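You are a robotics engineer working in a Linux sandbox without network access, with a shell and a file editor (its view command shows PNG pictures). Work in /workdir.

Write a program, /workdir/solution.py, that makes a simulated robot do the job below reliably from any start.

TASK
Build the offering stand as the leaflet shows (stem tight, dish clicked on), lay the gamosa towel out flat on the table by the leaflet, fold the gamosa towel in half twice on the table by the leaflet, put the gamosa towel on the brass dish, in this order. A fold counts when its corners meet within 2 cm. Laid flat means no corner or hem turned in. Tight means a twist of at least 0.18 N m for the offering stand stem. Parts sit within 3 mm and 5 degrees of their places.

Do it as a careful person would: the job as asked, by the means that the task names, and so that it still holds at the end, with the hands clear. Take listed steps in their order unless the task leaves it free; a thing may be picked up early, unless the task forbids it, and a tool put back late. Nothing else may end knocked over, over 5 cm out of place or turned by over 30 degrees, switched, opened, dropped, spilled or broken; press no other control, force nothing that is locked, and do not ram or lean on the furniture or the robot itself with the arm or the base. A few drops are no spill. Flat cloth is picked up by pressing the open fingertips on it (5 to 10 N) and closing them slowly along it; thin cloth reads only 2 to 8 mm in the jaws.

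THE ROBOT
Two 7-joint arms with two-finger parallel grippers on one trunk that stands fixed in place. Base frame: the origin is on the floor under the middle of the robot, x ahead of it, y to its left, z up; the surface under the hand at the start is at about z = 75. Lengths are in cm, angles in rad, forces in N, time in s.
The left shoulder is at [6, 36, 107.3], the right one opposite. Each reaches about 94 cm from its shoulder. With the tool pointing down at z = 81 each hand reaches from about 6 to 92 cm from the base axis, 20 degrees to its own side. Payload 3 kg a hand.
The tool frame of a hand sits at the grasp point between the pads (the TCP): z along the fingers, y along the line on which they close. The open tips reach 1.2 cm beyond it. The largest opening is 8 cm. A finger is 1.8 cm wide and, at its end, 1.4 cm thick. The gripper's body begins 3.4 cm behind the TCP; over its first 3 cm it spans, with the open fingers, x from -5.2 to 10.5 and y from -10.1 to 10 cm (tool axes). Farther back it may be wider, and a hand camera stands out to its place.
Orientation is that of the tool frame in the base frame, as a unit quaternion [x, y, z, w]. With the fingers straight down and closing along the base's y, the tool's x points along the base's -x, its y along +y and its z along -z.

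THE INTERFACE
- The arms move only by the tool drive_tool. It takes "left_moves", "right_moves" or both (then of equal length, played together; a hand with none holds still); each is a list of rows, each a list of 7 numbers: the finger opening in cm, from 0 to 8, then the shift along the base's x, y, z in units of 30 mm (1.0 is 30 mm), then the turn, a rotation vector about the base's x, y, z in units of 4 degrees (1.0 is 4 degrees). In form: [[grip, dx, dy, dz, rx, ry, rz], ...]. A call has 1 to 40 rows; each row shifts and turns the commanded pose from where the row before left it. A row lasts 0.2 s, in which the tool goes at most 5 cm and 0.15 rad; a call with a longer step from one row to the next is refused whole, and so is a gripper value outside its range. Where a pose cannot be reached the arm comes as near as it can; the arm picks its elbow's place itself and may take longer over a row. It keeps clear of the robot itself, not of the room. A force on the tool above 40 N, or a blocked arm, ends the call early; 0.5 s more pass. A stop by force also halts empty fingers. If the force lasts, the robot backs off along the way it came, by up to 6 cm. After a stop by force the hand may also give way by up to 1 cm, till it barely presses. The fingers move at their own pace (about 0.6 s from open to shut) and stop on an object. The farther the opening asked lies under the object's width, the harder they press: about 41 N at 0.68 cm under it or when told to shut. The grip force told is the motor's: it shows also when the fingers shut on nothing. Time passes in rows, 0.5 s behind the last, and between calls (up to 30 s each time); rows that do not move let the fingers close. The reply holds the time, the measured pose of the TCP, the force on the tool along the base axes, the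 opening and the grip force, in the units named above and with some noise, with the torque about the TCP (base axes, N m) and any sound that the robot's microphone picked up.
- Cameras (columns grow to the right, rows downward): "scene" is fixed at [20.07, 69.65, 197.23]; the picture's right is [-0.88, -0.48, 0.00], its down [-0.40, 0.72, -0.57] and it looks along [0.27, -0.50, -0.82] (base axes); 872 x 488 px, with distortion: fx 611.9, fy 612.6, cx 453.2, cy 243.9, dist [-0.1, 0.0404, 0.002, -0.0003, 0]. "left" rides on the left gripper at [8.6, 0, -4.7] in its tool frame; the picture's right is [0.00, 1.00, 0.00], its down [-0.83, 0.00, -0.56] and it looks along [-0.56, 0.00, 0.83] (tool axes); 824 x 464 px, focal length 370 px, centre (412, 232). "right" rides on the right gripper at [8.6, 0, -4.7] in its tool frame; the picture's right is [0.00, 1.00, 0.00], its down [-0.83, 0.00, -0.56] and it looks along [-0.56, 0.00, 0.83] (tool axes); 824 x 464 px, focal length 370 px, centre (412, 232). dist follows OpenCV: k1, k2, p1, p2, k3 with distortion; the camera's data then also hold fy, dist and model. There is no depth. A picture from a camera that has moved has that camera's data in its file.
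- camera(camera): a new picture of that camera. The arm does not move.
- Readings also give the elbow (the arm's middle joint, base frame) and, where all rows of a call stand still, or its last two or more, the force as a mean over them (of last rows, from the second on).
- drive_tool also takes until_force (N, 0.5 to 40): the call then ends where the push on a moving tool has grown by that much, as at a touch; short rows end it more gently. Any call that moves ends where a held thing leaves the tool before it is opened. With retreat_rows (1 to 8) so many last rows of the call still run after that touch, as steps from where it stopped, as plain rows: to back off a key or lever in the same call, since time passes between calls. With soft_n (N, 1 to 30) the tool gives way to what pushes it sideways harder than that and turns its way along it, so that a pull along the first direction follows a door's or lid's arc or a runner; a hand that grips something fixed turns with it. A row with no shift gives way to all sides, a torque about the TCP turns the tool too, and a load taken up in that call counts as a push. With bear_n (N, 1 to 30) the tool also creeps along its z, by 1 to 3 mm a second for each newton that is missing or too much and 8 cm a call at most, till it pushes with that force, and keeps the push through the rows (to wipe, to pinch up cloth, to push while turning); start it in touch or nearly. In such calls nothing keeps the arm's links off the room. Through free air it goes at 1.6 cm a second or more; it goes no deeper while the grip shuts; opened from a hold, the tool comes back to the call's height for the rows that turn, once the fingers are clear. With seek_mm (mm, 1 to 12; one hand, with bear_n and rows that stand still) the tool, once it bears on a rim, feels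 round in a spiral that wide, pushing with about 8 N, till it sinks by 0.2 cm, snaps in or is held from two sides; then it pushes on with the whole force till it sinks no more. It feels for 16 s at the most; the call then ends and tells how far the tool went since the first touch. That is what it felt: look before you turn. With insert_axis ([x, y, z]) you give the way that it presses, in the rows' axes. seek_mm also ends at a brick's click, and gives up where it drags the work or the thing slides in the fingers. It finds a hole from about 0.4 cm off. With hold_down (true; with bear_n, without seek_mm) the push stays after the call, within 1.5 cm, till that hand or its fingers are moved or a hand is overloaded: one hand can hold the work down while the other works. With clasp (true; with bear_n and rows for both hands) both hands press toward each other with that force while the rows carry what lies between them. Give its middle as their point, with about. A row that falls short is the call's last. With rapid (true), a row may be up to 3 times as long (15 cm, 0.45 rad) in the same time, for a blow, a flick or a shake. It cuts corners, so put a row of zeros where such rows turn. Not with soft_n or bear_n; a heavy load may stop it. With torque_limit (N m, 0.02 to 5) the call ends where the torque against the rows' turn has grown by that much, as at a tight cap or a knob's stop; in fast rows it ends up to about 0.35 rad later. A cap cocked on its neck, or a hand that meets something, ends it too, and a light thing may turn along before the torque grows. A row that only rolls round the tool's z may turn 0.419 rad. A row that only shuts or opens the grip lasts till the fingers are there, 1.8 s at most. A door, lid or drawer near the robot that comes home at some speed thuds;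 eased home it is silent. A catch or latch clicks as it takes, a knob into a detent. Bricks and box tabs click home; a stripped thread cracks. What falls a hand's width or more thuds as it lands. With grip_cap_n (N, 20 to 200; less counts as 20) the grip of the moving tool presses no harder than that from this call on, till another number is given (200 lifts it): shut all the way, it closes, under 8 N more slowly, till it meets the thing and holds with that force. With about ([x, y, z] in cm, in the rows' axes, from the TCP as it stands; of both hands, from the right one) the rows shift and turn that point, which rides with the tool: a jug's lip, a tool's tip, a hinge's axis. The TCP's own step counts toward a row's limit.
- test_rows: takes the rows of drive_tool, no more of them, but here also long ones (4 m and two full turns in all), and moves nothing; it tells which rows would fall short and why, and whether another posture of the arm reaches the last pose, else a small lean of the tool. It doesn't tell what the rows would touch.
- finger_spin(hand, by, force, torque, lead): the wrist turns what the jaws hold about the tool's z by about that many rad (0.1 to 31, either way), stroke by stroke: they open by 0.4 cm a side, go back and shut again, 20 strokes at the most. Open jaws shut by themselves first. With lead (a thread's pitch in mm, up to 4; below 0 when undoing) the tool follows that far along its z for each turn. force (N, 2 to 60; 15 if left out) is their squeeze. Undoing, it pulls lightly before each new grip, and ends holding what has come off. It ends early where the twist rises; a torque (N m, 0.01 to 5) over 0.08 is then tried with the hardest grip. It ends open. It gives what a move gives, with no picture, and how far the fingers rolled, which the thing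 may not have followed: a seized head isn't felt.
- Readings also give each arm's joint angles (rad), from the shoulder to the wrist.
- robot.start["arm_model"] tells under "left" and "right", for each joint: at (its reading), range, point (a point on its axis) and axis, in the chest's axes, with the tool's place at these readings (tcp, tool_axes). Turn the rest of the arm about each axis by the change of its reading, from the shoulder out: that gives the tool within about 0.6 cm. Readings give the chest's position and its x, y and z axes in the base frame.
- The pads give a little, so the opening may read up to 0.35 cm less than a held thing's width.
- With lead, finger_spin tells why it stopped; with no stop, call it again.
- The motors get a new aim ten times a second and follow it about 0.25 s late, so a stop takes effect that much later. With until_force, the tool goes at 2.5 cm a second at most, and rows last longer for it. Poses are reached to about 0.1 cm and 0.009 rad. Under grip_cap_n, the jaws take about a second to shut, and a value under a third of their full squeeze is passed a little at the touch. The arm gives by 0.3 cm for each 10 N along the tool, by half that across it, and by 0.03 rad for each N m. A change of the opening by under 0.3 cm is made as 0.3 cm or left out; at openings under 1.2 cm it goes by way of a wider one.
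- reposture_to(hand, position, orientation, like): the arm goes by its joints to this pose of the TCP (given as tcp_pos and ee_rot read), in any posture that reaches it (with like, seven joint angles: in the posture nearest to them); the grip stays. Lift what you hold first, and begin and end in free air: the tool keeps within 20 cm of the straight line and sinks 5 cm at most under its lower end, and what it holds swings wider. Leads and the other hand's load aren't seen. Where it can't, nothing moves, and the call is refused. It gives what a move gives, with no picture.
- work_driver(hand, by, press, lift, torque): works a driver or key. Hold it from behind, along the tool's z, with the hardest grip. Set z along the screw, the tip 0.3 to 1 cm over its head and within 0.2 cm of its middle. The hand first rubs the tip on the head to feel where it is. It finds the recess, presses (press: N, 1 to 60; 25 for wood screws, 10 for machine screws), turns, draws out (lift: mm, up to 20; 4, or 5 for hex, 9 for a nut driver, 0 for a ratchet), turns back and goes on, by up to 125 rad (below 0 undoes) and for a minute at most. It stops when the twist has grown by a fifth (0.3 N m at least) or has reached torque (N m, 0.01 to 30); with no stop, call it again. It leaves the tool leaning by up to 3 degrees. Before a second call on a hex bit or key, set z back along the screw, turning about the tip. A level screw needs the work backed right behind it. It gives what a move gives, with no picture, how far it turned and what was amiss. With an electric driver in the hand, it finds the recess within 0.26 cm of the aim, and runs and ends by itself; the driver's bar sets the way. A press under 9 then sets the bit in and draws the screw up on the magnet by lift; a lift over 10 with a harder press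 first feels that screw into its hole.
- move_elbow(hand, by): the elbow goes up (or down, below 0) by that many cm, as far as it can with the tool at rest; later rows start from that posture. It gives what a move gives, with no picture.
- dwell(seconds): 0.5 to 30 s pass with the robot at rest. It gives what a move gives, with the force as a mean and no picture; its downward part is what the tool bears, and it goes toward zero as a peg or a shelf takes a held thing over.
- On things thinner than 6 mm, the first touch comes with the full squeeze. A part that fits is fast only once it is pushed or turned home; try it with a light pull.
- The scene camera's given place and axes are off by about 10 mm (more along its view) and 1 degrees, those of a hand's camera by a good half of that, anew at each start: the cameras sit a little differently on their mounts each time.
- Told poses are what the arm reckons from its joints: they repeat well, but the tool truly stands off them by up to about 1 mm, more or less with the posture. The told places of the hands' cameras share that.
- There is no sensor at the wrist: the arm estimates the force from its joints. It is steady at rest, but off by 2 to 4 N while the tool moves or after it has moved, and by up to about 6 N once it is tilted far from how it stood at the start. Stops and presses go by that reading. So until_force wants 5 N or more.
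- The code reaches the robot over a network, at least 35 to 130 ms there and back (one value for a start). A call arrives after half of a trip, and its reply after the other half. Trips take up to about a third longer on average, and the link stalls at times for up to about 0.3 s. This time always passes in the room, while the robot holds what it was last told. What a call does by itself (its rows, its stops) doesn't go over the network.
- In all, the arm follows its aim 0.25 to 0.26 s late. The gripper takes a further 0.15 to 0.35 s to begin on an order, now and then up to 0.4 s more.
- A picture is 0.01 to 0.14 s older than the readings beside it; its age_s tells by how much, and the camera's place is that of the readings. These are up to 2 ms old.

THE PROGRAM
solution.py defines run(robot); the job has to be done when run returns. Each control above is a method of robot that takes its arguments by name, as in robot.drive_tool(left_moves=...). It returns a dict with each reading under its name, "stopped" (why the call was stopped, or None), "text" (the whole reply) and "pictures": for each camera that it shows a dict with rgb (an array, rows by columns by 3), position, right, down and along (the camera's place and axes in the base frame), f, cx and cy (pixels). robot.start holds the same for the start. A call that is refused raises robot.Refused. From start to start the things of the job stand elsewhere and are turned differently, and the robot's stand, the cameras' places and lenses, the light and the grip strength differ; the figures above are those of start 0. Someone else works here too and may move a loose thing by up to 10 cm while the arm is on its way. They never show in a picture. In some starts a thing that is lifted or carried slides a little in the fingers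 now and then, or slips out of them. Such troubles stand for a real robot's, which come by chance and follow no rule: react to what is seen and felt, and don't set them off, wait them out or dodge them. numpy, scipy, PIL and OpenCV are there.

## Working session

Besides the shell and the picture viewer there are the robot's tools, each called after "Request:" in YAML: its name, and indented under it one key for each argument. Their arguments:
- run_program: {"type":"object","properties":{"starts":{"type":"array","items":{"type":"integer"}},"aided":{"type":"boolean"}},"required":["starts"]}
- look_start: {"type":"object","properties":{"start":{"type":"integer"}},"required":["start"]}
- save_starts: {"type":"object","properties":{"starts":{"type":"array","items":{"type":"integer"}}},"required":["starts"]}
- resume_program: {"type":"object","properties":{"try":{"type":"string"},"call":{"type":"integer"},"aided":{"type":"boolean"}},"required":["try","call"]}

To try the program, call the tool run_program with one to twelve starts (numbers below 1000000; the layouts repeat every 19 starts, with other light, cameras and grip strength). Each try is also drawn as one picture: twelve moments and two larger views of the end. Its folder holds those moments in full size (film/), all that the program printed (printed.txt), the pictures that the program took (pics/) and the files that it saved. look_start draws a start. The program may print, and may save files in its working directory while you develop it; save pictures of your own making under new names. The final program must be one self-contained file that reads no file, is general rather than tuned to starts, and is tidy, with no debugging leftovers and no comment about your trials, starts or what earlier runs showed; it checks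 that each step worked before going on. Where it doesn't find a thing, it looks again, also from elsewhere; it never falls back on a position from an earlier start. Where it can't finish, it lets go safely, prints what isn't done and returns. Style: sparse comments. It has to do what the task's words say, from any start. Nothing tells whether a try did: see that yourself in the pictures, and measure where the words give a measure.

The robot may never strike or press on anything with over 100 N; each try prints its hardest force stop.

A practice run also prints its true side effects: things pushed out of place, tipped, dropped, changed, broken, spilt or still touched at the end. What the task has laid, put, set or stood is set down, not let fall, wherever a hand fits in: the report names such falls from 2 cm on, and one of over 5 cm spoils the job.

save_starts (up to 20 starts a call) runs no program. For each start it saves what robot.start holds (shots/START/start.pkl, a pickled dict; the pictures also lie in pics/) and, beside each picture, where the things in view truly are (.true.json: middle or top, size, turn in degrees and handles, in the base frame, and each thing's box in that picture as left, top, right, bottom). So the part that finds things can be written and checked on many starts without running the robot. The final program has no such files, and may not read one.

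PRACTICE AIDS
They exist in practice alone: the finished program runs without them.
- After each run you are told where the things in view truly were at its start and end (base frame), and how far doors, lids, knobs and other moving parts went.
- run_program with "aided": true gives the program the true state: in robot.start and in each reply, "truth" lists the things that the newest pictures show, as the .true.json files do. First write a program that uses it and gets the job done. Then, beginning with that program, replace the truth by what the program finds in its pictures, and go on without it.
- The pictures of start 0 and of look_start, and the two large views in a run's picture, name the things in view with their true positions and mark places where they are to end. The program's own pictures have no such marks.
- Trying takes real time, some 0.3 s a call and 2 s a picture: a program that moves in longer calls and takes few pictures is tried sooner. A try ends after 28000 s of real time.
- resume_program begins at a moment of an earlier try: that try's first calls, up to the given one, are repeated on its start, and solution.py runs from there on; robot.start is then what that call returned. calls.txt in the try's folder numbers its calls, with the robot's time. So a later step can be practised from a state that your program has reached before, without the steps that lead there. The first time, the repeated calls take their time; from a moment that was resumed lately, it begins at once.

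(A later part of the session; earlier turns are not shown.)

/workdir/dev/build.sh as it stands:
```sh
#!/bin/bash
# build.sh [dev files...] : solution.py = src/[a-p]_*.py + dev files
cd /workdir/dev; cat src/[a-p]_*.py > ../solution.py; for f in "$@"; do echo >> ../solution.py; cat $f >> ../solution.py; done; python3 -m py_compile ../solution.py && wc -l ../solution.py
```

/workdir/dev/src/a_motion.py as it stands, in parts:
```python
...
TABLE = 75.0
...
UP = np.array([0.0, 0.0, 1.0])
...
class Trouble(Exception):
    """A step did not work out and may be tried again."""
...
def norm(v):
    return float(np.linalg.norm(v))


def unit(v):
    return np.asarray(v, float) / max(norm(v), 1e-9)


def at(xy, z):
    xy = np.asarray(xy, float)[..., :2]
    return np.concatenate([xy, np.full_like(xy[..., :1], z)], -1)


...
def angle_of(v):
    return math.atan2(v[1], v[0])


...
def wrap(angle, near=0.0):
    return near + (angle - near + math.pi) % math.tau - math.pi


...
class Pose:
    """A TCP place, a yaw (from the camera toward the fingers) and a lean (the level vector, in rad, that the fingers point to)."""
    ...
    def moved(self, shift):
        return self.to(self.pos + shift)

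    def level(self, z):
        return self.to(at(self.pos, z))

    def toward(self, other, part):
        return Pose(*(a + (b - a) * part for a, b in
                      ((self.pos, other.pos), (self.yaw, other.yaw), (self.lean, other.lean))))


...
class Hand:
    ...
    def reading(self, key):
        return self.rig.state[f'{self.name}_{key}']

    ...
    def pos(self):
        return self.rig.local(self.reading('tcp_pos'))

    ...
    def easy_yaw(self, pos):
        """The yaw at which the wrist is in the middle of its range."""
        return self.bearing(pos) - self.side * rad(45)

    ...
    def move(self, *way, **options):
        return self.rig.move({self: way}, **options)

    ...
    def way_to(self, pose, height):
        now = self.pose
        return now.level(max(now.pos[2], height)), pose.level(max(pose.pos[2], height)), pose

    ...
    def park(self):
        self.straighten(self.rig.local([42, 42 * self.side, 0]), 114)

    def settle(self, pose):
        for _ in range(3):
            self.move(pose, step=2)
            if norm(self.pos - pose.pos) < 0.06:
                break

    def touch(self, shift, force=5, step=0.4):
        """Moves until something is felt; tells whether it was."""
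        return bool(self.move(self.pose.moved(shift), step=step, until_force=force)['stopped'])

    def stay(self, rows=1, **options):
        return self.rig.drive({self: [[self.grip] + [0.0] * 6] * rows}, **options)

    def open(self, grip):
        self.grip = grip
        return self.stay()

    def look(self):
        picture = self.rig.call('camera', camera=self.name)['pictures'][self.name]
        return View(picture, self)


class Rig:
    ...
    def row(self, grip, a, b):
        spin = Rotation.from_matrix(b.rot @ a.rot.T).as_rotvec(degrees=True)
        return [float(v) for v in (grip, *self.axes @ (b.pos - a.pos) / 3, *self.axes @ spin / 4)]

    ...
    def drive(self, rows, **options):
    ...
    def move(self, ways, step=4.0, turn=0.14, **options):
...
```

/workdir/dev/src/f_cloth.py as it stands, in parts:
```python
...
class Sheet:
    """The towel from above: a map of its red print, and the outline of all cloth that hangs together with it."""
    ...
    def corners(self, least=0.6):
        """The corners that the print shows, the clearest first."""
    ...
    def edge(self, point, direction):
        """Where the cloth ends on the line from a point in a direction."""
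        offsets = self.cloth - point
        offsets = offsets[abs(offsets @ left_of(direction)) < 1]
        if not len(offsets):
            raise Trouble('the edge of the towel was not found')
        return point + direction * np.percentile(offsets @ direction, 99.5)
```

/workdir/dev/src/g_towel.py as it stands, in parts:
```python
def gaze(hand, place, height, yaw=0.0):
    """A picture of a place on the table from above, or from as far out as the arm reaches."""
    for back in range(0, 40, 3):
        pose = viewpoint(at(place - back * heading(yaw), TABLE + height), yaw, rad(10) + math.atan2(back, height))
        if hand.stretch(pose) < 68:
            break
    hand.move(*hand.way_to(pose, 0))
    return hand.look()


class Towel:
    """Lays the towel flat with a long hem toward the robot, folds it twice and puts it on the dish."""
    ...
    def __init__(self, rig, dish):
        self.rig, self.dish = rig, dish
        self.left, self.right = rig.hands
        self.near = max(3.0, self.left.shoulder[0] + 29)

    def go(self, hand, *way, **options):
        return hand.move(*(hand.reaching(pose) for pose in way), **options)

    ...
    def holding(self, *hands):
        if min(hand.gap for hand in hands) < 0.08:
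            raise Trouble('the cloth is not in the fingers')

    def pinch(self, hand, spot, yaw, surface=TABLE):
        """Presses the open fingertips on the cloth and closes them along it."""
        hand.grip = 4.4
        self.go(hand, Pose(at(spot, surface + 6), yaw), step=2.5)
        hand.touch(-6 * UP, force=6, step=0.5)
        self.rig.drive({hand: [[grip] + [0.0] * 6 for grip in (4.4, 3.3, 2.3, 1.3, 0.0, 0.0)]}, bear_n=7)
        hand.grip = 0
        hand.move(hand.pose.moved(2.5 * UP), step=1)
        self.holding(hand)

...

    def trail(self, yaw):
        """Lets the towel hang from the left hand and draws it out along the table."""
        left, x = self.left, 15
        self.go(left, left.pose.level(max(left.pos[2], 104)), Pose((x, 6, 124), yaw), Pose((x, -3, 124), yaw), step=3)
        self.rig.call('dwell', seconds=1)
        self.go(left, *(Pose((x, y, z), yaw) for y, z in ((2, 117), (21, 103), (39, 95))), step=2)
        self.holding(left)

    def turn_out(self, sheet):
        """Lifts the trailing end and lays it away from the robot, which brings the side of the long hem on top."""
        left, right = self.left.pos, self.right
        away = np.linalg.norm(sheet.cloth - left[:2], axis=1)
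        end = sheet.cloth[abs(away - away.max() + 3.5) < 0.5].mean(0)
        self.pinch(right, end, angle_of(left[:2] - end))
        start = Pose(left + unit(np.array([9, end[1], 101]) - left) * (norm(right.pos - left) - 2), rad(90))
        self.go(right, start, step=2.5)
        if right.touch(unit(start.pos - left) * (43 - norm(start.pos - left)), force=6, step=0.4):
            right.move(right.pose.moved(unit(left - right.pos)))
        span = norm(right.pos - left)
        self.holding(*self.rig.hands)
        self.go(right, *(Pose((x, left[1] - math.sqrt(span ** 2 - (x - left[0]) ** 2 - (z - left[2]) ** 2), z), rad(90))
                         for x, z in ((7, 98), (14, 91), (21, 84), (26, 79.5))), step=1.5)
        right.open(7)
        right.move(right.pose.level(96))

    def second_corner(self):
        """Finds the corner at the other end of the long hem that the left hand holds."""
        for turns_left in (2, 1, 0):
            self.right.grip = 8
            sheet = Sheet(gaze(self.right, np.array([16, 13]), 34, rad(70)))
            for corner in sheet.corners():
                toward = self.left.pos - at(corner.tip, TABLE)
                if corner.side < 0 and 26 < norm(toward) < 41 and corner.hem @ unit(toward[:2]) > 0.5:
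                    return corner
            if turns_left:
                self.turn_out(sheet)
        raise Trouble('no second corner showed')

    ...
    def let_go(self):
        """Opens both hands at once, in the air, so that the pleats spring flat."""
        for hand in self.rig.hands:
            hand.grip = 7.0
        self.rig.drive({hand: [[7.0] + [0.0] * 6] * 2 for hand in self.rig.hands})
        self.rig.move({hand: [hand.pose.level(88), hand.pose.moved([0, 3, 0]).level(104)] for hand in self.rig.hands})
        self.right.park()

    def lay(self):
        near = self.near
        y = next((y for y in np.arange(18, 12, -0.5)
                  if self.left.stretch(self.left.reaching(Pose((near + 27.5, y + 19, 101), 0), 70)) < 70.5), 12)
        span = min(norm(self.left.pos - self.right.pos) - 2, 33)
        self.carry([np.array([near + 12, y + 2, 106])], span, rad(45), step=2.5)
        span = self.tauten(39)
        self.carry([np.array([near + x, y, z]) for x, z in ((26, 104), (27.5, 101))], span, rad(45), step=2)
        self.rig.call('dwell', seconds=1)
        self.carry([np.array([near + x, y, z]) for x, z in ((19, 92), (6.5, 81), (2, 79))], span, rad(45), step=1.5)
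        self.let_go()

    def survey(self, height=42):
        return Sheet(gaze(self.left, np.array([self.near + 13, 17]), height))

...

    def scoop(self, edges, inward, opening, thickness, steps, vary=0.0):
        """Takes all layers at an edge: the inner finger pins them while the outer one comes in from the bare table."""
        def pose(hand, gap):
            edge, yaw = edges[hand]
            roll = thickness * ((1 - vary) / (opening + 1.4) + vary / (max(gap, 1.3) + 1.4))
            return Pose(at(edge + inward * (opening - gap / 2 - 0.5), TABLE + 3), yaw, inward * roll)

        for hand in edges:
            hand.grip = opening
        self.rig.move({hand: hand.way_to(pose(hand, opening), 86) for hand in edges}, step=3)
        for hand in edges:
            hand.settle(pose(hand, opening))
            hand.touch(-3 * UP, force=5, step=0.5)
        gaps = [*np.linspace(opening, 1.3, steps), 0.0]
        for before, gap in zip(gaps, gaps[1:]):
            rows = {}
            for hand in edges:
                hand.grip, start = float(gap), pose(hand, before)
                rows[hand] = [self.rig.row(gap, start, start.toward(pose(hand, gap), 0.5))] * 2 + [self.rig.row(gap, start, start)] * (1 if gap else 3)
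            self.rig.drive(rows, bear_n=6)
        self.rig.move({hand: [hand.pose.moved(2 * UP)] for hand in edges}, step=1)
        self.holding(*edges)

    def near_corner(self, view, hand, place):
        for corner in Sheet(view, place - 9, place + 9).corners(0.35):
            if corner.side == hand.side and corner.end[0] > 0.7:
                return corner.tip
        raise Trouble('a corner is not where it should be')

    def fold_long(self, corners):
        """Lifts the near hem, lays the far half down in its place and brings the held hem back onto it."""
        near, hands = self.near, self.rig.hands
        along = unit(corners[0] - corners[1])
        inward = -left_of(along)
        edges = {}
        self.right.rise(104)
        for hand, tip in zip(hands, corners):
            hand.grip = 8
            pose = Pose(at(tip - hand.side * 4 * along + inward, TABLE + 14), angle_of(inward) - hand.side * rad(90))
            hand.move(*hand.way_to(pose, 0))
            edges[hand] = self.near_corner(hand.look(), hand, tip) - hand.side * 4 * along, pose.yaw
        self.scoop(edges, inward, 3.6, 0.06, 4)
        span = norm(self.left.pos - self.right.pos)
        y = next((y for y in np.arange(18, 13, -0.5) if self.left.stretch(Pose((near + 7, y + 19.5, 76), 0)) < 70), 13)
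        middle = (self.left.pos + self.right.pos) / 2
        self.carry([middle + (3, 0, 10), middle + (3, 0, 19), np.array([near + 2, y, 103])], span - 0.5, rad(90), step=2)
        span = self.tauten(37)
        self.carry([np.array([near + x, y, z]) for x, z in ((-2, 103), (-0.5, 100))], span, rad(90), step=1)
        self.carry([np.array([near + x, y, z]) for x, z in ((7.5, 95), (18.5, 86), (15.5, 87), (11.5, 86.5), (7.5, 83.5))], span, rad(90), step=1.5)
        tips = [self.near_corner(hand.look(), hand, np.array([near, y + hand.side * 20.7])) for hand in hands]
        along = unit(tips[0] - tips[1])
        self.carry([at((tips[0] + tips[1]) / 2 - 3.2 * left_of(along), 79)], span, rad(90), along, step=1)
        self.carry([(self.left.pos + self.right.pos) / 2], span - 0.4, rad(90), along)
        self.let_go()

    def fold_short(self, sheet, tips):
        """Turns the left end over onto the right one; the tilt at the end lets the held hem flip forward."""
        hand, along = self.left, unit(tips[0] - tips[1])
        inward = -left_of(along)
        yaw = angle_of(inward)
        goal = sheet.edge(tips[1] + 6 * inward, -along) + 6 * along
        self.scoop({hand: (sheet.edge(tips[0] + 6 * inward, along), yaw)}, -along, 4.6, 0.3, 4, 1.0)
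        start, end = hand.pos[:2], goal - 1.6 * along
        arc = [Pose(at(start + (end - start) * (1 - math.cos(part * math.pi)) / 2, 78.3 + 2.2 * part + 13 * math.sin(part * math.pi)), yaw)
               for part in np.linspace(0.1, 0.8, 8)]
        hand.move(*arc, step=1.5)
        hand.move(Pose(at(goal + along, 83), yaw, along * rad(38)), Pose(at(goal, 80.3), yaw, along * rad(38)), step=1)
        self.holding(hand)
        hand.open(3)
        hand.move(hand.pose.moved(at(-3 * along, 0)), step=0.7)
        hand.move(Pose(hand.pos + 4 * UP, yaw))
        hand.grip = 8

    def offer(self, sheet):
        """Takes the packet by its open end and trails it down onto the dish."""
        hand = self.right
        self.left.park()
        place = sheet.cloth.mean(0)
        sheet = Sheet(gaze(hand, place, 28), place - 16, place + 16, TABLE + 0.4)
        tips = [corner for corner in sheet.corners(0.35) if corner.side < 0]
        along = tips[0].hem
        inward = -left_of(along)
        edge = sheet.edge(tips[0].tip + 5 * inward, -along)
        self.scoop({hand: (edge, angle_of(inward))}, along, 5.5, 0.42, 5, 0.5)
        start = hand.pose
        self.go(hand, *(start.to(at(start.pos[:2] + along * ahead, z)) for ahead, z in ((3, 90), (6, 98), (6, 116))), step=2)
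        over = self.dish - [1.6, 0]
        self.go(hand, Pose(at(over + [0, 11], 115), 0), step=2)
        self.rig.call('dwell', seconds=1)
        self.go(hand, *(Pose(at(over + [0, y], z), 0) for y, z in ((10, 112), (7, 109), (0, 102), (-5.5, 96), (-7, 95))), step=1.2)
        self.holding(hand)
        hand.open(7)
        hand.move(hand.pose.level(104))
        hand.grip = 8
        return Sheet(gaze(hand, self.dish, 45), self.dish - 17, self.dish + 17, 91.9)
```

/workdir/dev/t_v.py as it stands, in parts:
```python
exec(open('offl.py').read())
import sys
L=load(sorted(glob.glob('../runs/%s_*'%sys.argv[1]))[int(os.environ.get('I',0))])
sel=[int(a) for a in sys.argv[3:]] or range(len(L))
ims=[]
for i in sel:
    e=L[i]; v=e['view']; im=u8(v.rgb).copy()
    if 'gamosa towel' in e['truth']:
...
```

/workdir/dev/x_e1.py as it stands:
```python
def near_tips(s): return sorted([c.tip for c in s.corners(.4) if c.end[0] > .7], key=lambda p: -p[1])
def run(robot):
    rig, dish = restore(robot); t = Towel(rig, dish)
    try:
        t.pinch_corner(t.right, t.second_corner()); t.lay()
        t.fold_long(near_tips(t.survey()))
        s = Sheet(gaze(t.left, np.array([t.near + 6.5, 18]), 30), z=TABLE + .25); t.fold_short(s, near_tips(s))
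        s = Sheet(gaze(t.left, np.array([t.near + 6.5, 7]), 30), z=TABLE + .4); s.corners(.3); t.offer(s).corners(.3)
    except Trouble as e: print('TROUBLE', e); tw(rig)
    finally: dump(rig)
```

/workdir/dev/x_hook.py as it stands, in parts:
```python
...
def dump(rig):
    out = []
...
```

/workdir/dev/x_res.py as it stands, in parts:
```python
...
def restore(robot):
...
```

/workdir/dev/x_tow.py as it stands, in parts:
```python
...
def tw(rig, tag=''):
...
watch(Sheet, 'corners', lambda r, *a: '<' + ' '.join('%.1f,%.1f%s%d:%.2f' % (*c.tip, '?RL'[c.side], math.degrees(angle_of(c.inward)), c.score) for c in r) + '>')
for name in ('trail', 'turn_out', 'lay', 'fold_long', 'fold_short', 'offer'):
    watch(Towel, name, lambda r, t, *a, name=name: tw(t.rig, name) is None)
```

Request:
resume_program:
  try: "057_start100"
  call: 223
  aided: true

```text
start 100: the program ran to its end; ended at 381 s after 10 calls; force stops 0; side effects: xo towel is still touched; picture: runs/059_start100/film.png
truly, at the start (base frame, cm): offering stand foot middle [61.0, -39.9, 80.3], turned -91.0 degrees; petal ring middle [43.5, -27.0, 75.6], turned 20.0 degrees; silver collar middle [43.2, -37.3, 76.0], turned -3.0 degrees; offering stand stem middle [45.6, -47.0, 77.5], turned -105.0 degrees; brass dish middle [59.0, -14.0, 76.7], turned -90.0 degrees; gamosa towel middle [52.5, 16.8, 76.9], its own corners [[46.2, 20.7, 76.1], [46.1, 7.8, 78.3], [55.0, 2.1, 76.1], [58.4, 21.9, 75.1]], 28% lying open; table by the leaflet top [59.5, -10.0, 75.0], turned -90.0 degrees; brass dish top [59.0, -14.0, 76.5], turned -90.0 degrees
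truly, at the end (base frame, cm): brass dish middle [61.0, -40.3, 91.7], turned -123.0 degrees; gamosa towel middle [57.6, 17.3, 79.6], its own corners [[64.4, -4.0, 75.6], [56.0, 28.8, 75.1], [49.7, 29.5, 95.0], [47.9, 5.6, 75.2]], 32% lying open; brass dish top [61.0, -40.3, 91.5], turned -123.0 degrees; offering stand leaflet middle [85.0, -10.0, 88.3], turned -90.0 degrees
<11.2,14.4L22:0.88> <11.4,14.5L24:0.85> TROUBLE the cloth is not in the fingers

 W9  [[26.9, 5.5, 75.6], [18.5, 38.3, 75.1], [12.2, 39.0, 95.0], [10.4, 15.1, 75.2]] 0.32 95.0
```

```bash
cd /workdir/dev; S=.6 python3 t_v.py 059 3
```

```text
(no output)
```

View /workdir/tmp/a.png

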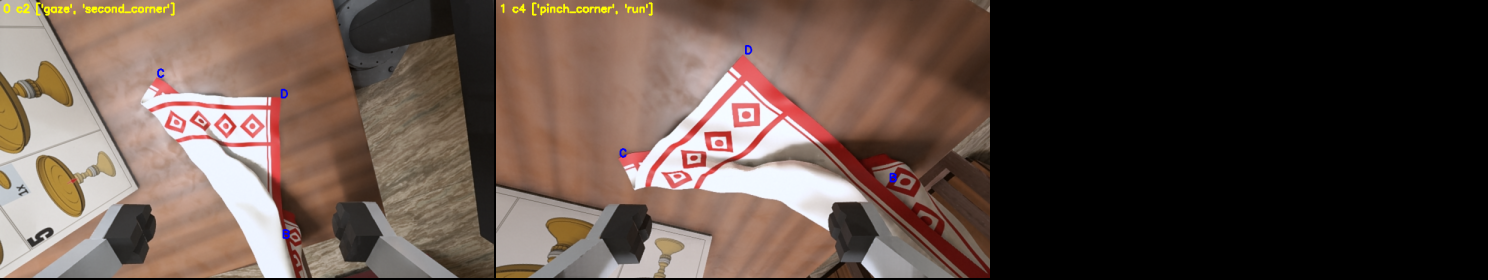

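```bash
cd /workdir/dev; python3 - <<'E'
s=open('src/g_towel.py').read()
a=s.index("    def pinch(self"); b=s.index("    def trail(")
s=s[:a]+'''    def pinch(self, hand, pose):
        """Presses the open fingertips on the cloth under a pose and closes them along it; tells whether that held."""
        hand.grip = 4.4
        self.go(hand, pose, step=2.5)
        hand.touch(-6 * UP, force=6, step=0.5)
        self.rig.drive({hand: [[grip] + [0.0] * 6 for grip in (4.4, 3.3, 2.3, 1.3, 0.0, 0.0)]}, bear_n=7)
        hand.grip = 0
        hand.move(hand.pose.moved(2.5 * UP), step=1)
        return hand.gap > 0.08

    def pinch_corner(self, hand, corner):
        def over(inset, height):
            spot = corner.tip + inset * corner.inward
            easy = hand.easy_yaw(spot)
            return Pose(at(spot, TABLE + height), easy + np.clip(wrap(angle_of(corner.inward) - easy), -rad(158), rad(158)))

        for inset in (3.3, 3.5, 3.8, 4.2):
            hand.grip = 8
            self.go(hand, *hand.way_to(over(inset, 16), 0))
            corner = next((other for other in Sheet(hand.look(), corner.tip - 12, corner.tip + 12).corners(0.25)
                           if other.side == corner.side and norm(other.tip - corner.tip) < 3), None)
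            if corner is None:
                break
            if self.pinch(hand, over(inset, 6)):
                return
        raise Trouble('the corner was not caught')

'''+s[b:]
s=s.replace("        self.pinch(right, end, angle_of(left[:2] - end))\n","        if not self.pinch(right, Pose(at(end, TABLE + 6), angle_of(left[:2] - end))):\n            return\n")
s=s.replace("for turns_left in (2, 1, 0):","for turns_left in (3, 2, 1, 0):")
open('src/g_towel.py','w').write(s)
E
echo "watch(Towel, 'pinch', lambda r, t, h, *a: 'p%.2f' % h.gap)" >> x_tow.py
./build.sh x_hook.py x_res.py x_tow.py x_e1.py
```

```text
1389 ../solution.py
```

Request:
resume_program:
  try: "057_start100"
  call: 223
  aided: true

```text
start 100: the program crashed; ended at 424 s after 29 calls; force stops 0; side effects: none; picture: runs/060_start100/film.png
truly, at the start (base frame, cm): offering stand foot middle [61.0, -39.9, 80.3], turned -91.0 degrees; petal ring middle [43.5, -27.0, 75.6], turned 20.0 degrees; silver collar middle [43.2, -37.3, 76.0], turned -3.0 degrees; offering stand stem middle [45.6, -47.0, 77.5], turned -105.0 degrees; brass dish middle [59.0, -14.0, 76.7], turned -90.0 degrees; gamosa towel middle [52.5, 16.8, 76.9], its own corners [[46.2, 20.7, 76.1], [46.1, 7.8, 78.3], [55.0, 2.1, 76.1], [58.4, 21.9, 75.1]], 28% lying open; table by the leaflet top [59.5, -10.0, 75.0], turned -90.0 degrees; brass dish top [59.0, -14.0, 76.5], turned -90.0 degrees
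truly, at the end (base frame, cm): offering stand foot middle [61.0, -40.3, 80.3], turned -83.0 degrees; brass dish middle [61.0, -40.3, 91.7], turned -123.0 degrees; gamosa towel middle [52.3, 7.9, 75.2], its own corners [[64.4, -13.4, 75.1], [65.0, 28.0, 75.5], [39.8, 28.3, 76.0], [38.1, -11.4, 75.1]], 95% lying open; table by the leaflet top [59.5, -10.0, 75.0], turned -90.0 degrees; brass dish top [61.0, -40.3, 91.5], turned -123.0 degrees; offering stand leaflet middle [85.0, -10.0, 88.3], turned -90.0 degrees
<11.2,14.4L22:0.88> <11.4,14.5L24:0.85 14.8,22.7R-72:0.27> p0.00 <10.9,14.7L20:0.96 14.4,22.5R-69:0.27> p0.22 g0.22/0.22 T34.9 f3.3 
 W26 lay [[26.9, -3.9, 75.1], [27.5, 37.5, 75.5], [2.3, 37.8, 76.0], [0.6, -1.9, 75.1]] 0.95 76.4 <27.0,-4.2R132:0.85 27.8,37.6L-136:0.85 2.1,38.2R-49:0.47> Traceback (most recent call last):
  File "<frozen runpy>", line 203, in _run_module_as_main
  File "<frozen runpy>", line 88, in _run_code
  File "solution.py", line 1385, in run
    t.fold_long(near_tips(t.survey()))
    ~~~~~~~~~~~^^^^^^^^^^^^^^^^^^^^^^^
  File "solution.py", line 1341, in g
    r = f(*a, **k)
  File "solution.py", line 1246, in fold_long
    along = unit(corners[0] - corners[1])
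                              ~~~~~~~^^^
IndexError: list index out of range
```

```bash
cd /workdir/dev; S=.6 python3 t_v.py 060 3
```

```text
(no output)
```

View /workdir/tmp/a.png

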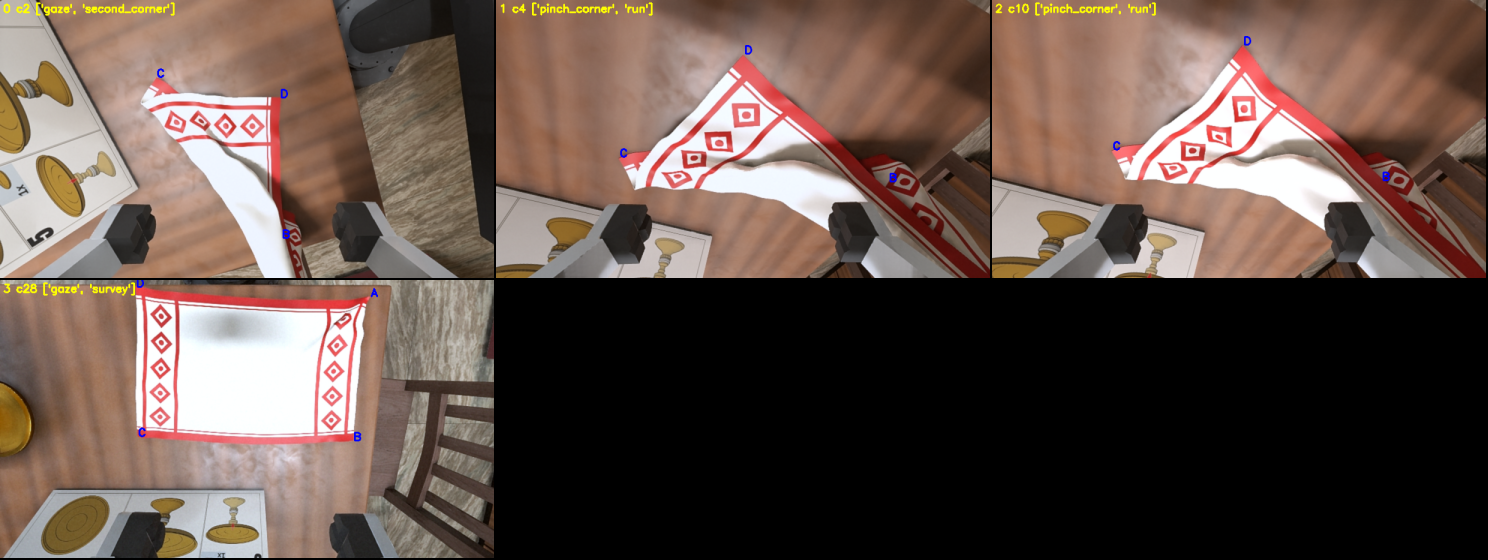

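```bash
cd /workdir/dev; tail -n 18 ../runs/060_start100/calls.txt | tr '\n' ';'; python3 - <<'E'
s=open('src/g_towel.py').read()
s=s.replace("""        self.rig.move({hand: [hand.pose.level(88), hand.pose.moved([0, 3, 0]).level(104)] for hand in self.rig.hands})
        self.right.park()
""","""
    def withdraw(self):
        self.rig.move({hand: [hand.pose.level(86), hand.pose.moved([2, 3, 0]).level(104)] for hand in self.rig.hands})
        self.right.park()

    def smooth(self):
        \"\"\"Strokes the two corners that were just let go outward with the shut fingertips.\"\"\"
        hands = self.rig.hands
        outward = {hand: unit([-1, hand.side, 0]) for hand in hands}
        self.rig.move({hand: [hand.pose.moved(outward[hand] + 2 * UP)] for hand in hands})
        for hand in hands:
            hand.open(0)
            hand.move(hand.pose.level(TABLE + 3))
            hand.touch(-3 * UP, force=5, step=0.4)
        self.rig.move({hand: [hand.pose.moved(1.8 * outward[hand])] for hand in hands}, step=0.3, bear_n=4)
""")
s=s.replace("""((19, 92), (6.5, 81), (2, 79))], span, rad(45), step=1.5)
        self.let_go()
""","""((20, 92), (8.5, 81), (4.5, 79))], span, rad(45), step=1.5)
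        self.let_go()
        self.smooth()
        self.withdraw()
""")
s=s.replace("""span - 0.4, rad(90), along)
        self.let_go()
""","""span - 0.4, rad(90), along)
        self.let_go()
        self.withdraw()
""")
s=s.replace("height=42","height=46").replace("max(3.0, self.left","max(3.5, self.left")
s=s.replace("""    hand.move(*hand.way_to(pose, 0))
    return hand.look()""","""    hand.grip = 8
    hand.move(*hand.way_to(pose, 0))
    return hand.look()""").replace("            self.right.grip = 8\n","").replace("""        hand.move(Pose(hand.pos + 4 * UP, yaw))
        hand.grip = 8
""","""        hand.move(Pose(hand.pos + 4 * UP, yaw))
""").replace("""        hand.grip = 8
        return Sheet(gaze(hand, self.dish""","""        return Sheet(gaze(hand, self.dish""")
open('src/g_towel.py','w').write(s)
E
sed -i "s/'turn_out', 'lay'/'turn_out', 'let_go', 'lay'/" x_tow.py; sed -i 's/t.pinch_corner(t.right, t.second_corner()); t.lay()/t.lay()/' x_e1.py
./build.sh x_hook.py x_res.py x_tow.py x_e1.py
```

```text
235 384.4 s drive_tool;236 387.2 s drive_tool;237 389.9 s drive_tool;238 391.3 s drive_tool;239 394.3 s drive_tool;240 401.7 s drive_tool;241 402.5 s drive_tool;242 405.2 s drive_tool;243 406.8 s dwell;244 412.4 s drive_tool;245 414.4 s drive_tool;246 416.7 s drive_tool;247 416.8 s test_rows;248 418.1 s drive_tool;249 419.9 s reposture_to;250 420.1 s camera;251 423.5 s drive_tool;252 423.6 s camera;1403 ../solution.py
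```

Request:
resume_program:
  try: "060_start100"
  call: 238
  aided: true

```text
start 100: the program ran to its end; ended at 461 s after 39 calls; force stops 0; side effects: xo towel is still touched; picture: runs/061_start100/film.png
truly, at the start (base frame, cm): offering stand foot middle [61.0, -39.9, 80.3], turned -91.0 degrees; petal ring middle [43.5, -27.0, 75.6], turned 20.0 degrees; silver collar middle [43.2, -37.3, 76.0], turned -3.0 degrees; offering stand stem middle [45.6, -47.0, 77.5], turned -105.0 degrees; brass dish middle [59.0, -14.0, 76.7], turned -90.0 degrees; gamosa towel middle [52.5, 16.8, 76.9], its own corners [[46.2, 20.7, 76.1], [46.1, 7.8, 78.3], [55.0, 2.1, 76.1], [58.4, 21.9, 75.1]], 28% lying open; table by the leaflet top [59.5, -10.0, 75.0], turned -90.0 degrees; brass dish top [59.0, -14.0, 76.5], turned -90.0 degrees
truly, at the end (base frame, cm): offering stand foot middle [61.0, -40.3, 80.3], turned -83.0 degrees; brass dish middle [61.0, -40.3, 91.7], turned -123.0 degrees; gamosa towel middle [54.0, 7.2, 75.3], its own corners [[66.1, -14.1, 75.1], [67.3, 27.2, 75.7], [41.4, 27.8, 75.6], [42.3, -11.3, 78.3]], 95% lying open; table by the leaflet top [59.5, -10.0, 75.0], turned -90.0 degrees; brass dish top [61.0, -40.3, 91.5], turned -123.0 degrees; offering stand leaflet middle [85.0, -10.0, 88.3], turned -90.0 degrees
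g0.23/0.22 T34.9 f3.2 
 W8 let_go [[29.8, -3.8, 75.1], [30.5, 36.1, 75.4], [5.2, 37.9, 75.9], [3.5, -2.0, 75.1]] 0.94 76.6 
 W21 lay [[29.0, -4.0, 75.1], [30.0, 36.9, 75.6], [3.9, 38.5, 75.5], [2.3, -2.9, 75.1]] 0.99 75.8 <2.5,-3.0L37:0.93 3.9,38.5R-43:0.91 29.2,-4.4R137:0.89 30.1,37.2L-135:0.81> <4.0,38.3R-44:0.90> <2.6,-2.9L38:0.95> TROUBLE the cloth is not in the fingers

 W38  [[28.6, -4.6, 75.1], [29.8, 36.7, 75.7], [3.9, 37.3, 75.6], [4.8, -1.8, 78.3]] 0.95 79.6
```

```bash
cd /workdir/dev; S=.6 python3 t_v.py 061 3
```

```text
(no output)
```

View /workdir/tmp/a.png

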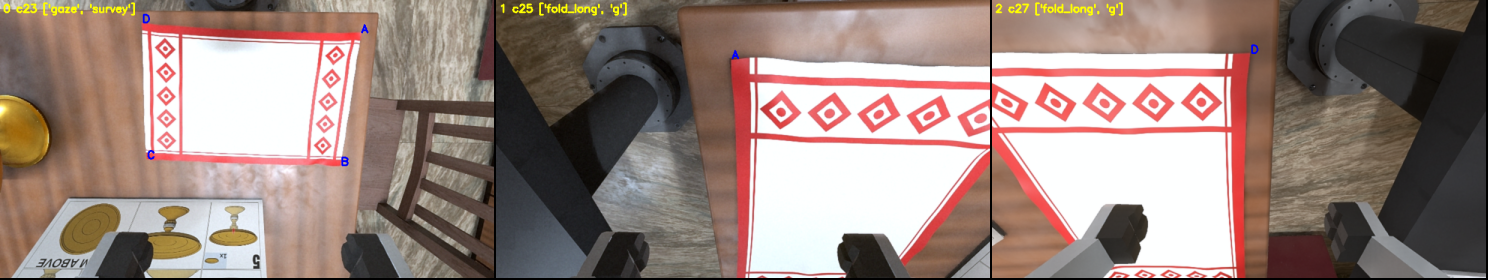

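```bash
cd /workdir/dev; tail -n 18 ../runs/061_start100/calls.txt | tr '\n' ';'
cat > x_e1.py <<'E'
def run(robot):
    rig, dish = restore(robot); t = Towel(rig, dish); h = t.left; u = np.array([1., 0])
    def lean(): return '%.2f' % math.degrees(h.pose.lean[0])
    try:
        for y, w, c, roll, f in ((34, 3.6, .5, .7, 6), (24, 3.6, .5, 1.2, 6), (14, 3.6, -.8, 0, 7), (4, 3.6, .5, .2, 6),
                                 (34, 3.6, -.8, 0, 7), (24, 3.6, -.8, .6, 7), (14, 3.6, -.8, -.6, 7), (4, 3.6, .5, 1.7, 9), (30, 3.6, .5, .7, 10), (10, 4.4, -.8, 0, 10)):
            h.grip = 8; h.move(Pose((5, y, 88), rad(-90)))
            e = Sheet(h.look(), (0, y - 6), (12, y + 6)).edge(np.array([6., y]), -u)
            h.grip = w; p = Pose(at(e + u * (w / 2 - c), 78), rad(-90), u * rad(roll)); h.move(p); h.settle(p); l0 = lean(); t0 = h.reading('torque')[1]
            h.touch(-3 * UP, force=5, step=.5); print('\n', (y, w, c, roll, f), 'lean', l0, lean(), end=' ')
            gaps = [*np.linspace(w, 1.3, 4), 0.]
            for a, b in zip(gaps, gaps[1:]):
                h.grip = float(b); rig.drive({h: [rig.row(b, p, p.moved(at(u * (a - b) / 4, 0)))] * 2 + [rig.row(b, p, p)] * (1 if b else 3)}, bear_n=f)
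                print(lean(), '(%.2f z%.2f)' % (h.reading('torque')[1] - t0, h.pos[2]), end=' ')
            h.move(h.pose.moved(2.5 * UP), step=1); print('->', h.gap, end=''); h.look()
            h.open(7)
    except Trouble as e: print('TROUBLE', e); tw(rig)
    finally: dump(rig)
E
sed -i "/^watch(Hand, 'touch'/d" x_hook.py
./build.sh x_hook.py x_res.py x_tow.py x_e1.py
```

```text
260 431.7 s camera;261 434.9 s drive_tool;262 435.0 s camera;263 440.2 s drive_tool;264 440.4 s camera;265 444.2 s drive_tool;266 444.3 s camera;267 446.9 s drive_tool;268 447.9 s drive_tool;269 449.6 s drive_tool;270 450.4 s drive_tool;271 452.1 s drive_tool;272 453.4 s drive_tool;273 455.6 s drive_tool;274 457.1 s drive_tool;275 459.2 s drive_tool;276 460.4 s drive_tool;277 460.5 s camera;1411 ../solution.py
```

Request:
resume_program:
  try: "061_start100"
  call: 262
  aided: true

```text
start 100: the program ran to its end; ended at 599 s after 130 calls; force stops 0; side effects: none; picture: runs/062_start100/film.png
truly, at the start (base frame, cm): offering stand foot middle [61.0, -39.9, 80.3], turned -91.0 degrees; petal ring middle [43.5, -27.0, 75.6], turned 20.0 degrees; silver collar middle [43.2, -37.3, 76.0], turned -3.0 degrees; offering stand stem middle [45.6, -47.0, 77.5], turned -105.0 degrees; brass dish middle [59.0, -14.0, 76.7], turned -90.0 degrees; gamosa towel middle [52.5, 16.8, 76.9], its own corners [[46.2, 20.7, 76.1], [46.1, 7.8, 78.3], [55.0, 2.1, 76.1], [58.4, 21.9, 75.1]], 28% lying open; table by the leaflet top [59.5, -10.0, 75.0], turned -90.0 degrees; brass dish top [59.0, -14.0, 76.5], turned -90.0 degrees
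truly, at the end (base frame, cm): offering stand foot middle [61.0, -40.3, 80.3], turned -83.0 degrees; brass dish middle [61.0, -40.3, 91.7], turned -123.0 degrees; gamosa towel middle [53.9, 9.3, 75.4], its own corners [[64.1, -13.0, 75.1], [67.4, 27.9, 75.6], [41.4, 29.4, 75.9], [44.2, -2.6, 75.1]], 87% lying open; table by the leaflet top [59.5, -10.0, 75.0], turned -90.0 degrees; brass dish top [61.0, -40.3, 91.5], turned -123.0 degrees; offering stand leaflet middle [85.0, -10.0, 88.3], turned -90.0 degrees

 (34, 3.6, 0.5, 0.7, 6) lean 0.81 0.81 0.89 (-0.28 z76.34) 1.05 (-0.18 z76.35) 0.65 (-0.29 z76.37) 0.89 (-0.17 z76.39) -> 0.22
 (24, 3.6, 0.5, 1.2, 6) lean 0.97 1.05 1.05 (-0.18 z76.36) 1.05 (-0.02 z76.32) 1.05 (-0.06 z76.37) 0.97 (0.04 z76.38) -> 0.29
 (14, 3.6, -0.8, 0, 7) lean -0.32 -0.41 -0.16 (0.20 z76.37) -0.08 (-0.08 z76.38) -0.24 (0.00 z76.39) -0.08 (-0.12 z76.38) -> 0.25
 (4, 3.6, 0.5, 0.2, 6) lean -0.00 0.00 0.16 (-0.24 z76.41) 0.24 (-0.37 z76.38) 0.24 (-0.39 z76.40) 0.16 (-0.34 z76.43) -> 0.2
 (34, 3.6, -0.8, 0, 7) lean 0.16 0.00 -0.16 (-0.04 z76.38) -0.24 (0.01 z76.37) -0.24 (-0.19 z76.39) -0.16 (-0.33 z76.41) -> 0.2
 (24, 3.6, -0.8, 0.6, 7) lean 0.41 0.65 0.65 (0.11 z76.43) 0.65 (0.31 z76.41) 0.40 (0.26 z76.40) 0.49 (0.10 z76.40) -> 0.0
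 (14, 3.6, -0.8, -0.6, 7) lean -0.57 -0.57 -0.41 (-0.21 z76.39) -0.41 (0.08 z76.40) -0.57 (-0.11 z76.38) -0.49 (-0.03 z76.37) -> 0.23
 (4, 3.6, 0.5, 1.7, 9) lean 1.62 1.78 1.94 (-0.18 z76.33) 1.78 (-0.18 z76.35) 1.78 (-0.04 z76.36) 1.62 (0.16 z76.36) -> 0.18
 (30, 3.6, 0.5, 0.7, 10) lean 0.57 0.73 0.81 (0.08 z76.35) 1.13 (-0.09 z76.33) 0.81 (0.08 z76.35) 0.49 (-0.12 z76.36) -> 0.22
 (10, 4.4, -0.8, 0, 10) lean 0.32 0.32 0.32 (0.04 z76.40) 0.16 (-0.08 z76.39) 0.00 (-0.08 z76.42) 0.16 (-0.26 z76.40) -> 0.32
```

```bash
cd /workdir/dev; S=.45 python3 t_v.py 062 4
```

```text
(no output)
```

View /workdir/tmp/a.png

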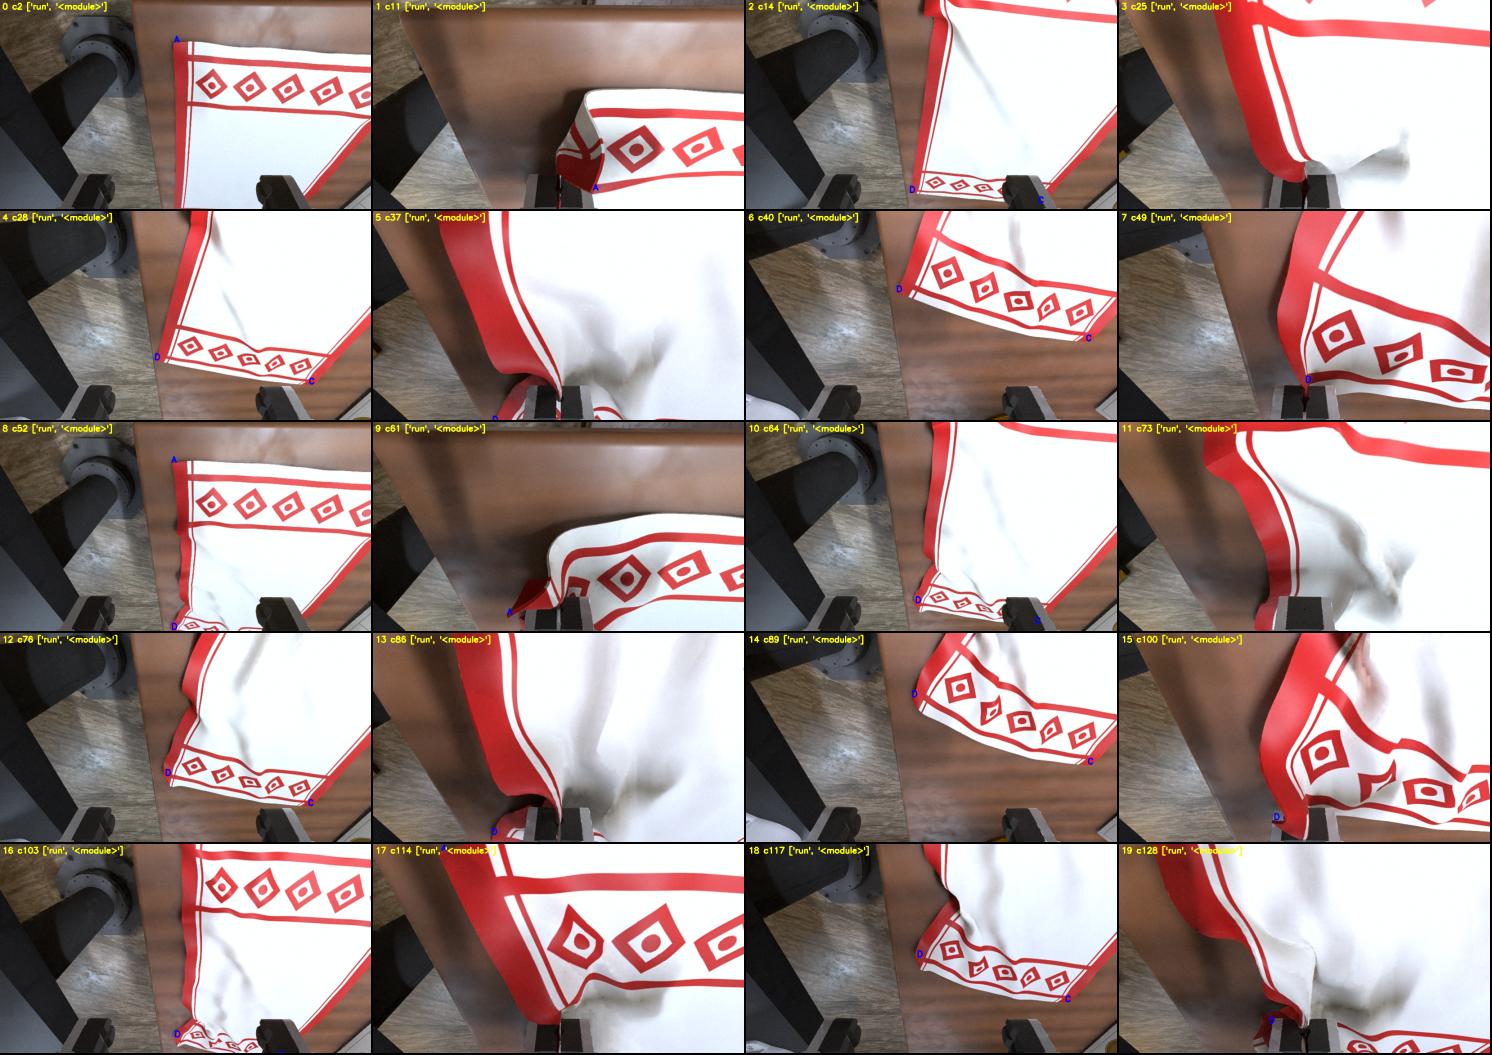

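```bash
cd /workdir/dev; python3 - <<'E'
s=open('src/g_towel.py').read()
a=s.index("    def scoop(self"); b=s.index("    def near_corner(")
s=s[:a]+'''    def scoop(self, hand, edge, inward, yaw, opening, thickness, steps, vary=0.0):
        """Takes all layers at an edge: the inner finger pins them while the outer one comes in from the bare table."""
        def pose(gap):
            roll = thickness * ((1 - vary) / (opening + 1.4) + vary / (max(gap, 1.3) + 1.4))
            return Pose(at(edge + inward * (opening - gap / 2 - 0.5), TABLE + 3), yaw, inward * roll)

        hand.grip = opening
        hand.move(*hand.way_to(pose(opening), 0), step=3)
        hand.settle(pose(opening))
        hand.touch(-3 * UP, force=5, step=0.5)
        hand.stay(3, bear_n=6)
        gaps = [*np.linspace(opening, 1.3, steps), 0.0]
        for before, gap in zip(gaps, gaps[1:]):
            hand.grip, start = float(gap), pose(before)
            half, rest = self.rig.row(gap, start, start.toward(pose(gap), 0.5)), self.rig.row(gap, start, start)
            self.rig.drive({hand: [half, half] + [rest] * (1 if gap else 3)}, bear_n=6)
        hand.move(hand.pose.moved(2 * UP), step=1)
        return hand.gap > 0.08

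'''+s[b:]
a=s.index("        edges = {}\n"); b=s.index("        span = norm(self.left.pos - self.right.pos)\n        y = next")
s=s[:a]+'''        for hand, tip in zip(hands, corners):
            yaw, inset = angle_of(inward) - hand.side * rad(90), -hand.side * 4 * along
            for _ in range(3):
                hand.grip = 8
                hand.move(*hand.way_to(Pose(at(tip + inset + inward, TABLE + 14), yaw), 0))
                view = hand.look()
                tip = self.near_corner(view, hand, tip)
                if self.scoop(hand, Sheet(view, tip - 9, tip + 9).edge(tip + inset, -inward), inward, yaw, 3.6, 0.085, 4):
                    break
            self.holding(hand)
'''+s[b:]
s=s.replace("self.scoop({hand: (sheet.edge(tips[0] + 6 * inward, along), yaw)}, -along, 4.6, 0.3, 4, 1.0)","self.scoop(hand, sheet.edge(tips[0] + 6 * inward, along), -along, yaw, 4.6, 0.3, 4, 1.0)")
s=s.replace("self.scoop({hand: (edge, angle_of(inward))}, along, 5.5, 0.42, 5, 0.5)","self.scoop(hand, edge, along, angle_of(inward), 5.5, 0.42, 5, 0.5)")
s=s.replace("for grip in (4.4, 3.3, 2.3, 1.3, 0.0, 0.0)]","for grip in (4.4, 4.4, 4.4, 4.4, 3.3, 2.3, 1.3, 0.0, 0.0)]")
open('src/g_towel.py','w').write(s)
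E
echo "watch(Towel, 'scoop', lambda r, t, h, *a: 's%.2f' % h.gap)" >> x_tow.py
cat > x_e1.py <<'E'
def near_tips(s): return sorted([c.tip for c in s.corners(.4) if c.end[0] > .7], key=lambda p: -p[1])
def run(robot):
    rig, dish = restore(robot); t = Towel(rig, dish)
    try:
        t.fold_long(near_tips(t.survey()))
        s = Sheet(gaze(t.left, np.array([t.near + 6.5, 18]), 30), z=TABLE + .25); t.fold_short(s, near_tips(s))
        s = Sheet(gaze(t.left, np.array([t.near + 6.5, 7]), 30), z=TABLE + .4); s.corners(.3); t.offer(s).corners(.3)
    except Trouble as e: print('TROUBLE', e); tw(rig)
    finally: dump(rig)
E
./build.sh x_hook.py x_res.py x_tow.py x_e1.py
```

```text
1401 ../solution.py
```

Request:
resume_program:
  try: "061_start100"
  call: 262
  aided: true

```text
start 100: the program ran to its end; ended at 490 s after 35 calls; force stops 0; side effects: xo towel is still touched; picture: runs/063_start100/film.png
truly, at the start (base frame, cm): offering stand foot middle [61.0, -39.9, 80.3], turned -91.0 degrees; petal ring middle [43.5, -27.0, 75.6], turned 20.0 degrees; silver collar middle [43.2, -37.3, 76.0], turned -3.0 degrees; offering stand stem middle [45.6, -47.0, 77.5], turned -105.0 degrees; brass dish middle [59.0, -14.0, 76.7], turned -90.0 degrees; gamosa towel middle [52.5, 16.8, 76.9], its own corners [[46.2, 20.7, 76.1], [46.1, 7.8, 78.3], [55.0, 2.1, 76.1], [58.4, 21.9, 75.1]], 28% lying open; table by the leaflet top [59.5, -10.0, 75.0], turned -90.0 degrees; brass dish top [59.0, -14.0, 76.5], turned -90.0 degrees
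truly, at the end (base frame, cm): offering stand foot middle [61.0, -40.3, 80.3], turned -83.0 degrees; brass dish middle [61.0, -40.3, 91.7], turned -123.0 degrees; gamosa towel middle [51.0, 8.0, 77.6], its own corners [[43.6, -12.3, 75.4], [50.1, 26.2, 75.1], [50.0, 26.7, 84.0], [47.9, -10.2, 84.6]], 43% lying open; table by the leaflet top [59.5, -10.0, 75.0], turned -90.0 degrees; brass dish top [61.0, -40.3, 91.5], turned -123.0 degrees; offering stand leaflet middle [85.0, -10.0, 88.3], turned -90.0 degrees
<2.4,-3.0L37:0.93 3.8,38.5R-43:0.92 30.1,36.9L-137:0.85 28.9,-4.2R135:0.83> <3.9,38.4R-44:0.90> s0.22 g0.22 <1.6,-0.5L34:0.95> s0.23 g0.23 g0.22/0.23 T31.6 f1.1 <> TROUBLE a corner is not where it should be

 W34  [[6.1, -2.8, 75.4], [12.6, 35.7, 75.1], [12.5, 36.2, 84.0], [10.4, -0.7, 84.6]] 0.43 85.3
```

```bash
cd /workdir/dev; S=.6 python3 t_v.py 063 3
```

```text
(no output)
```

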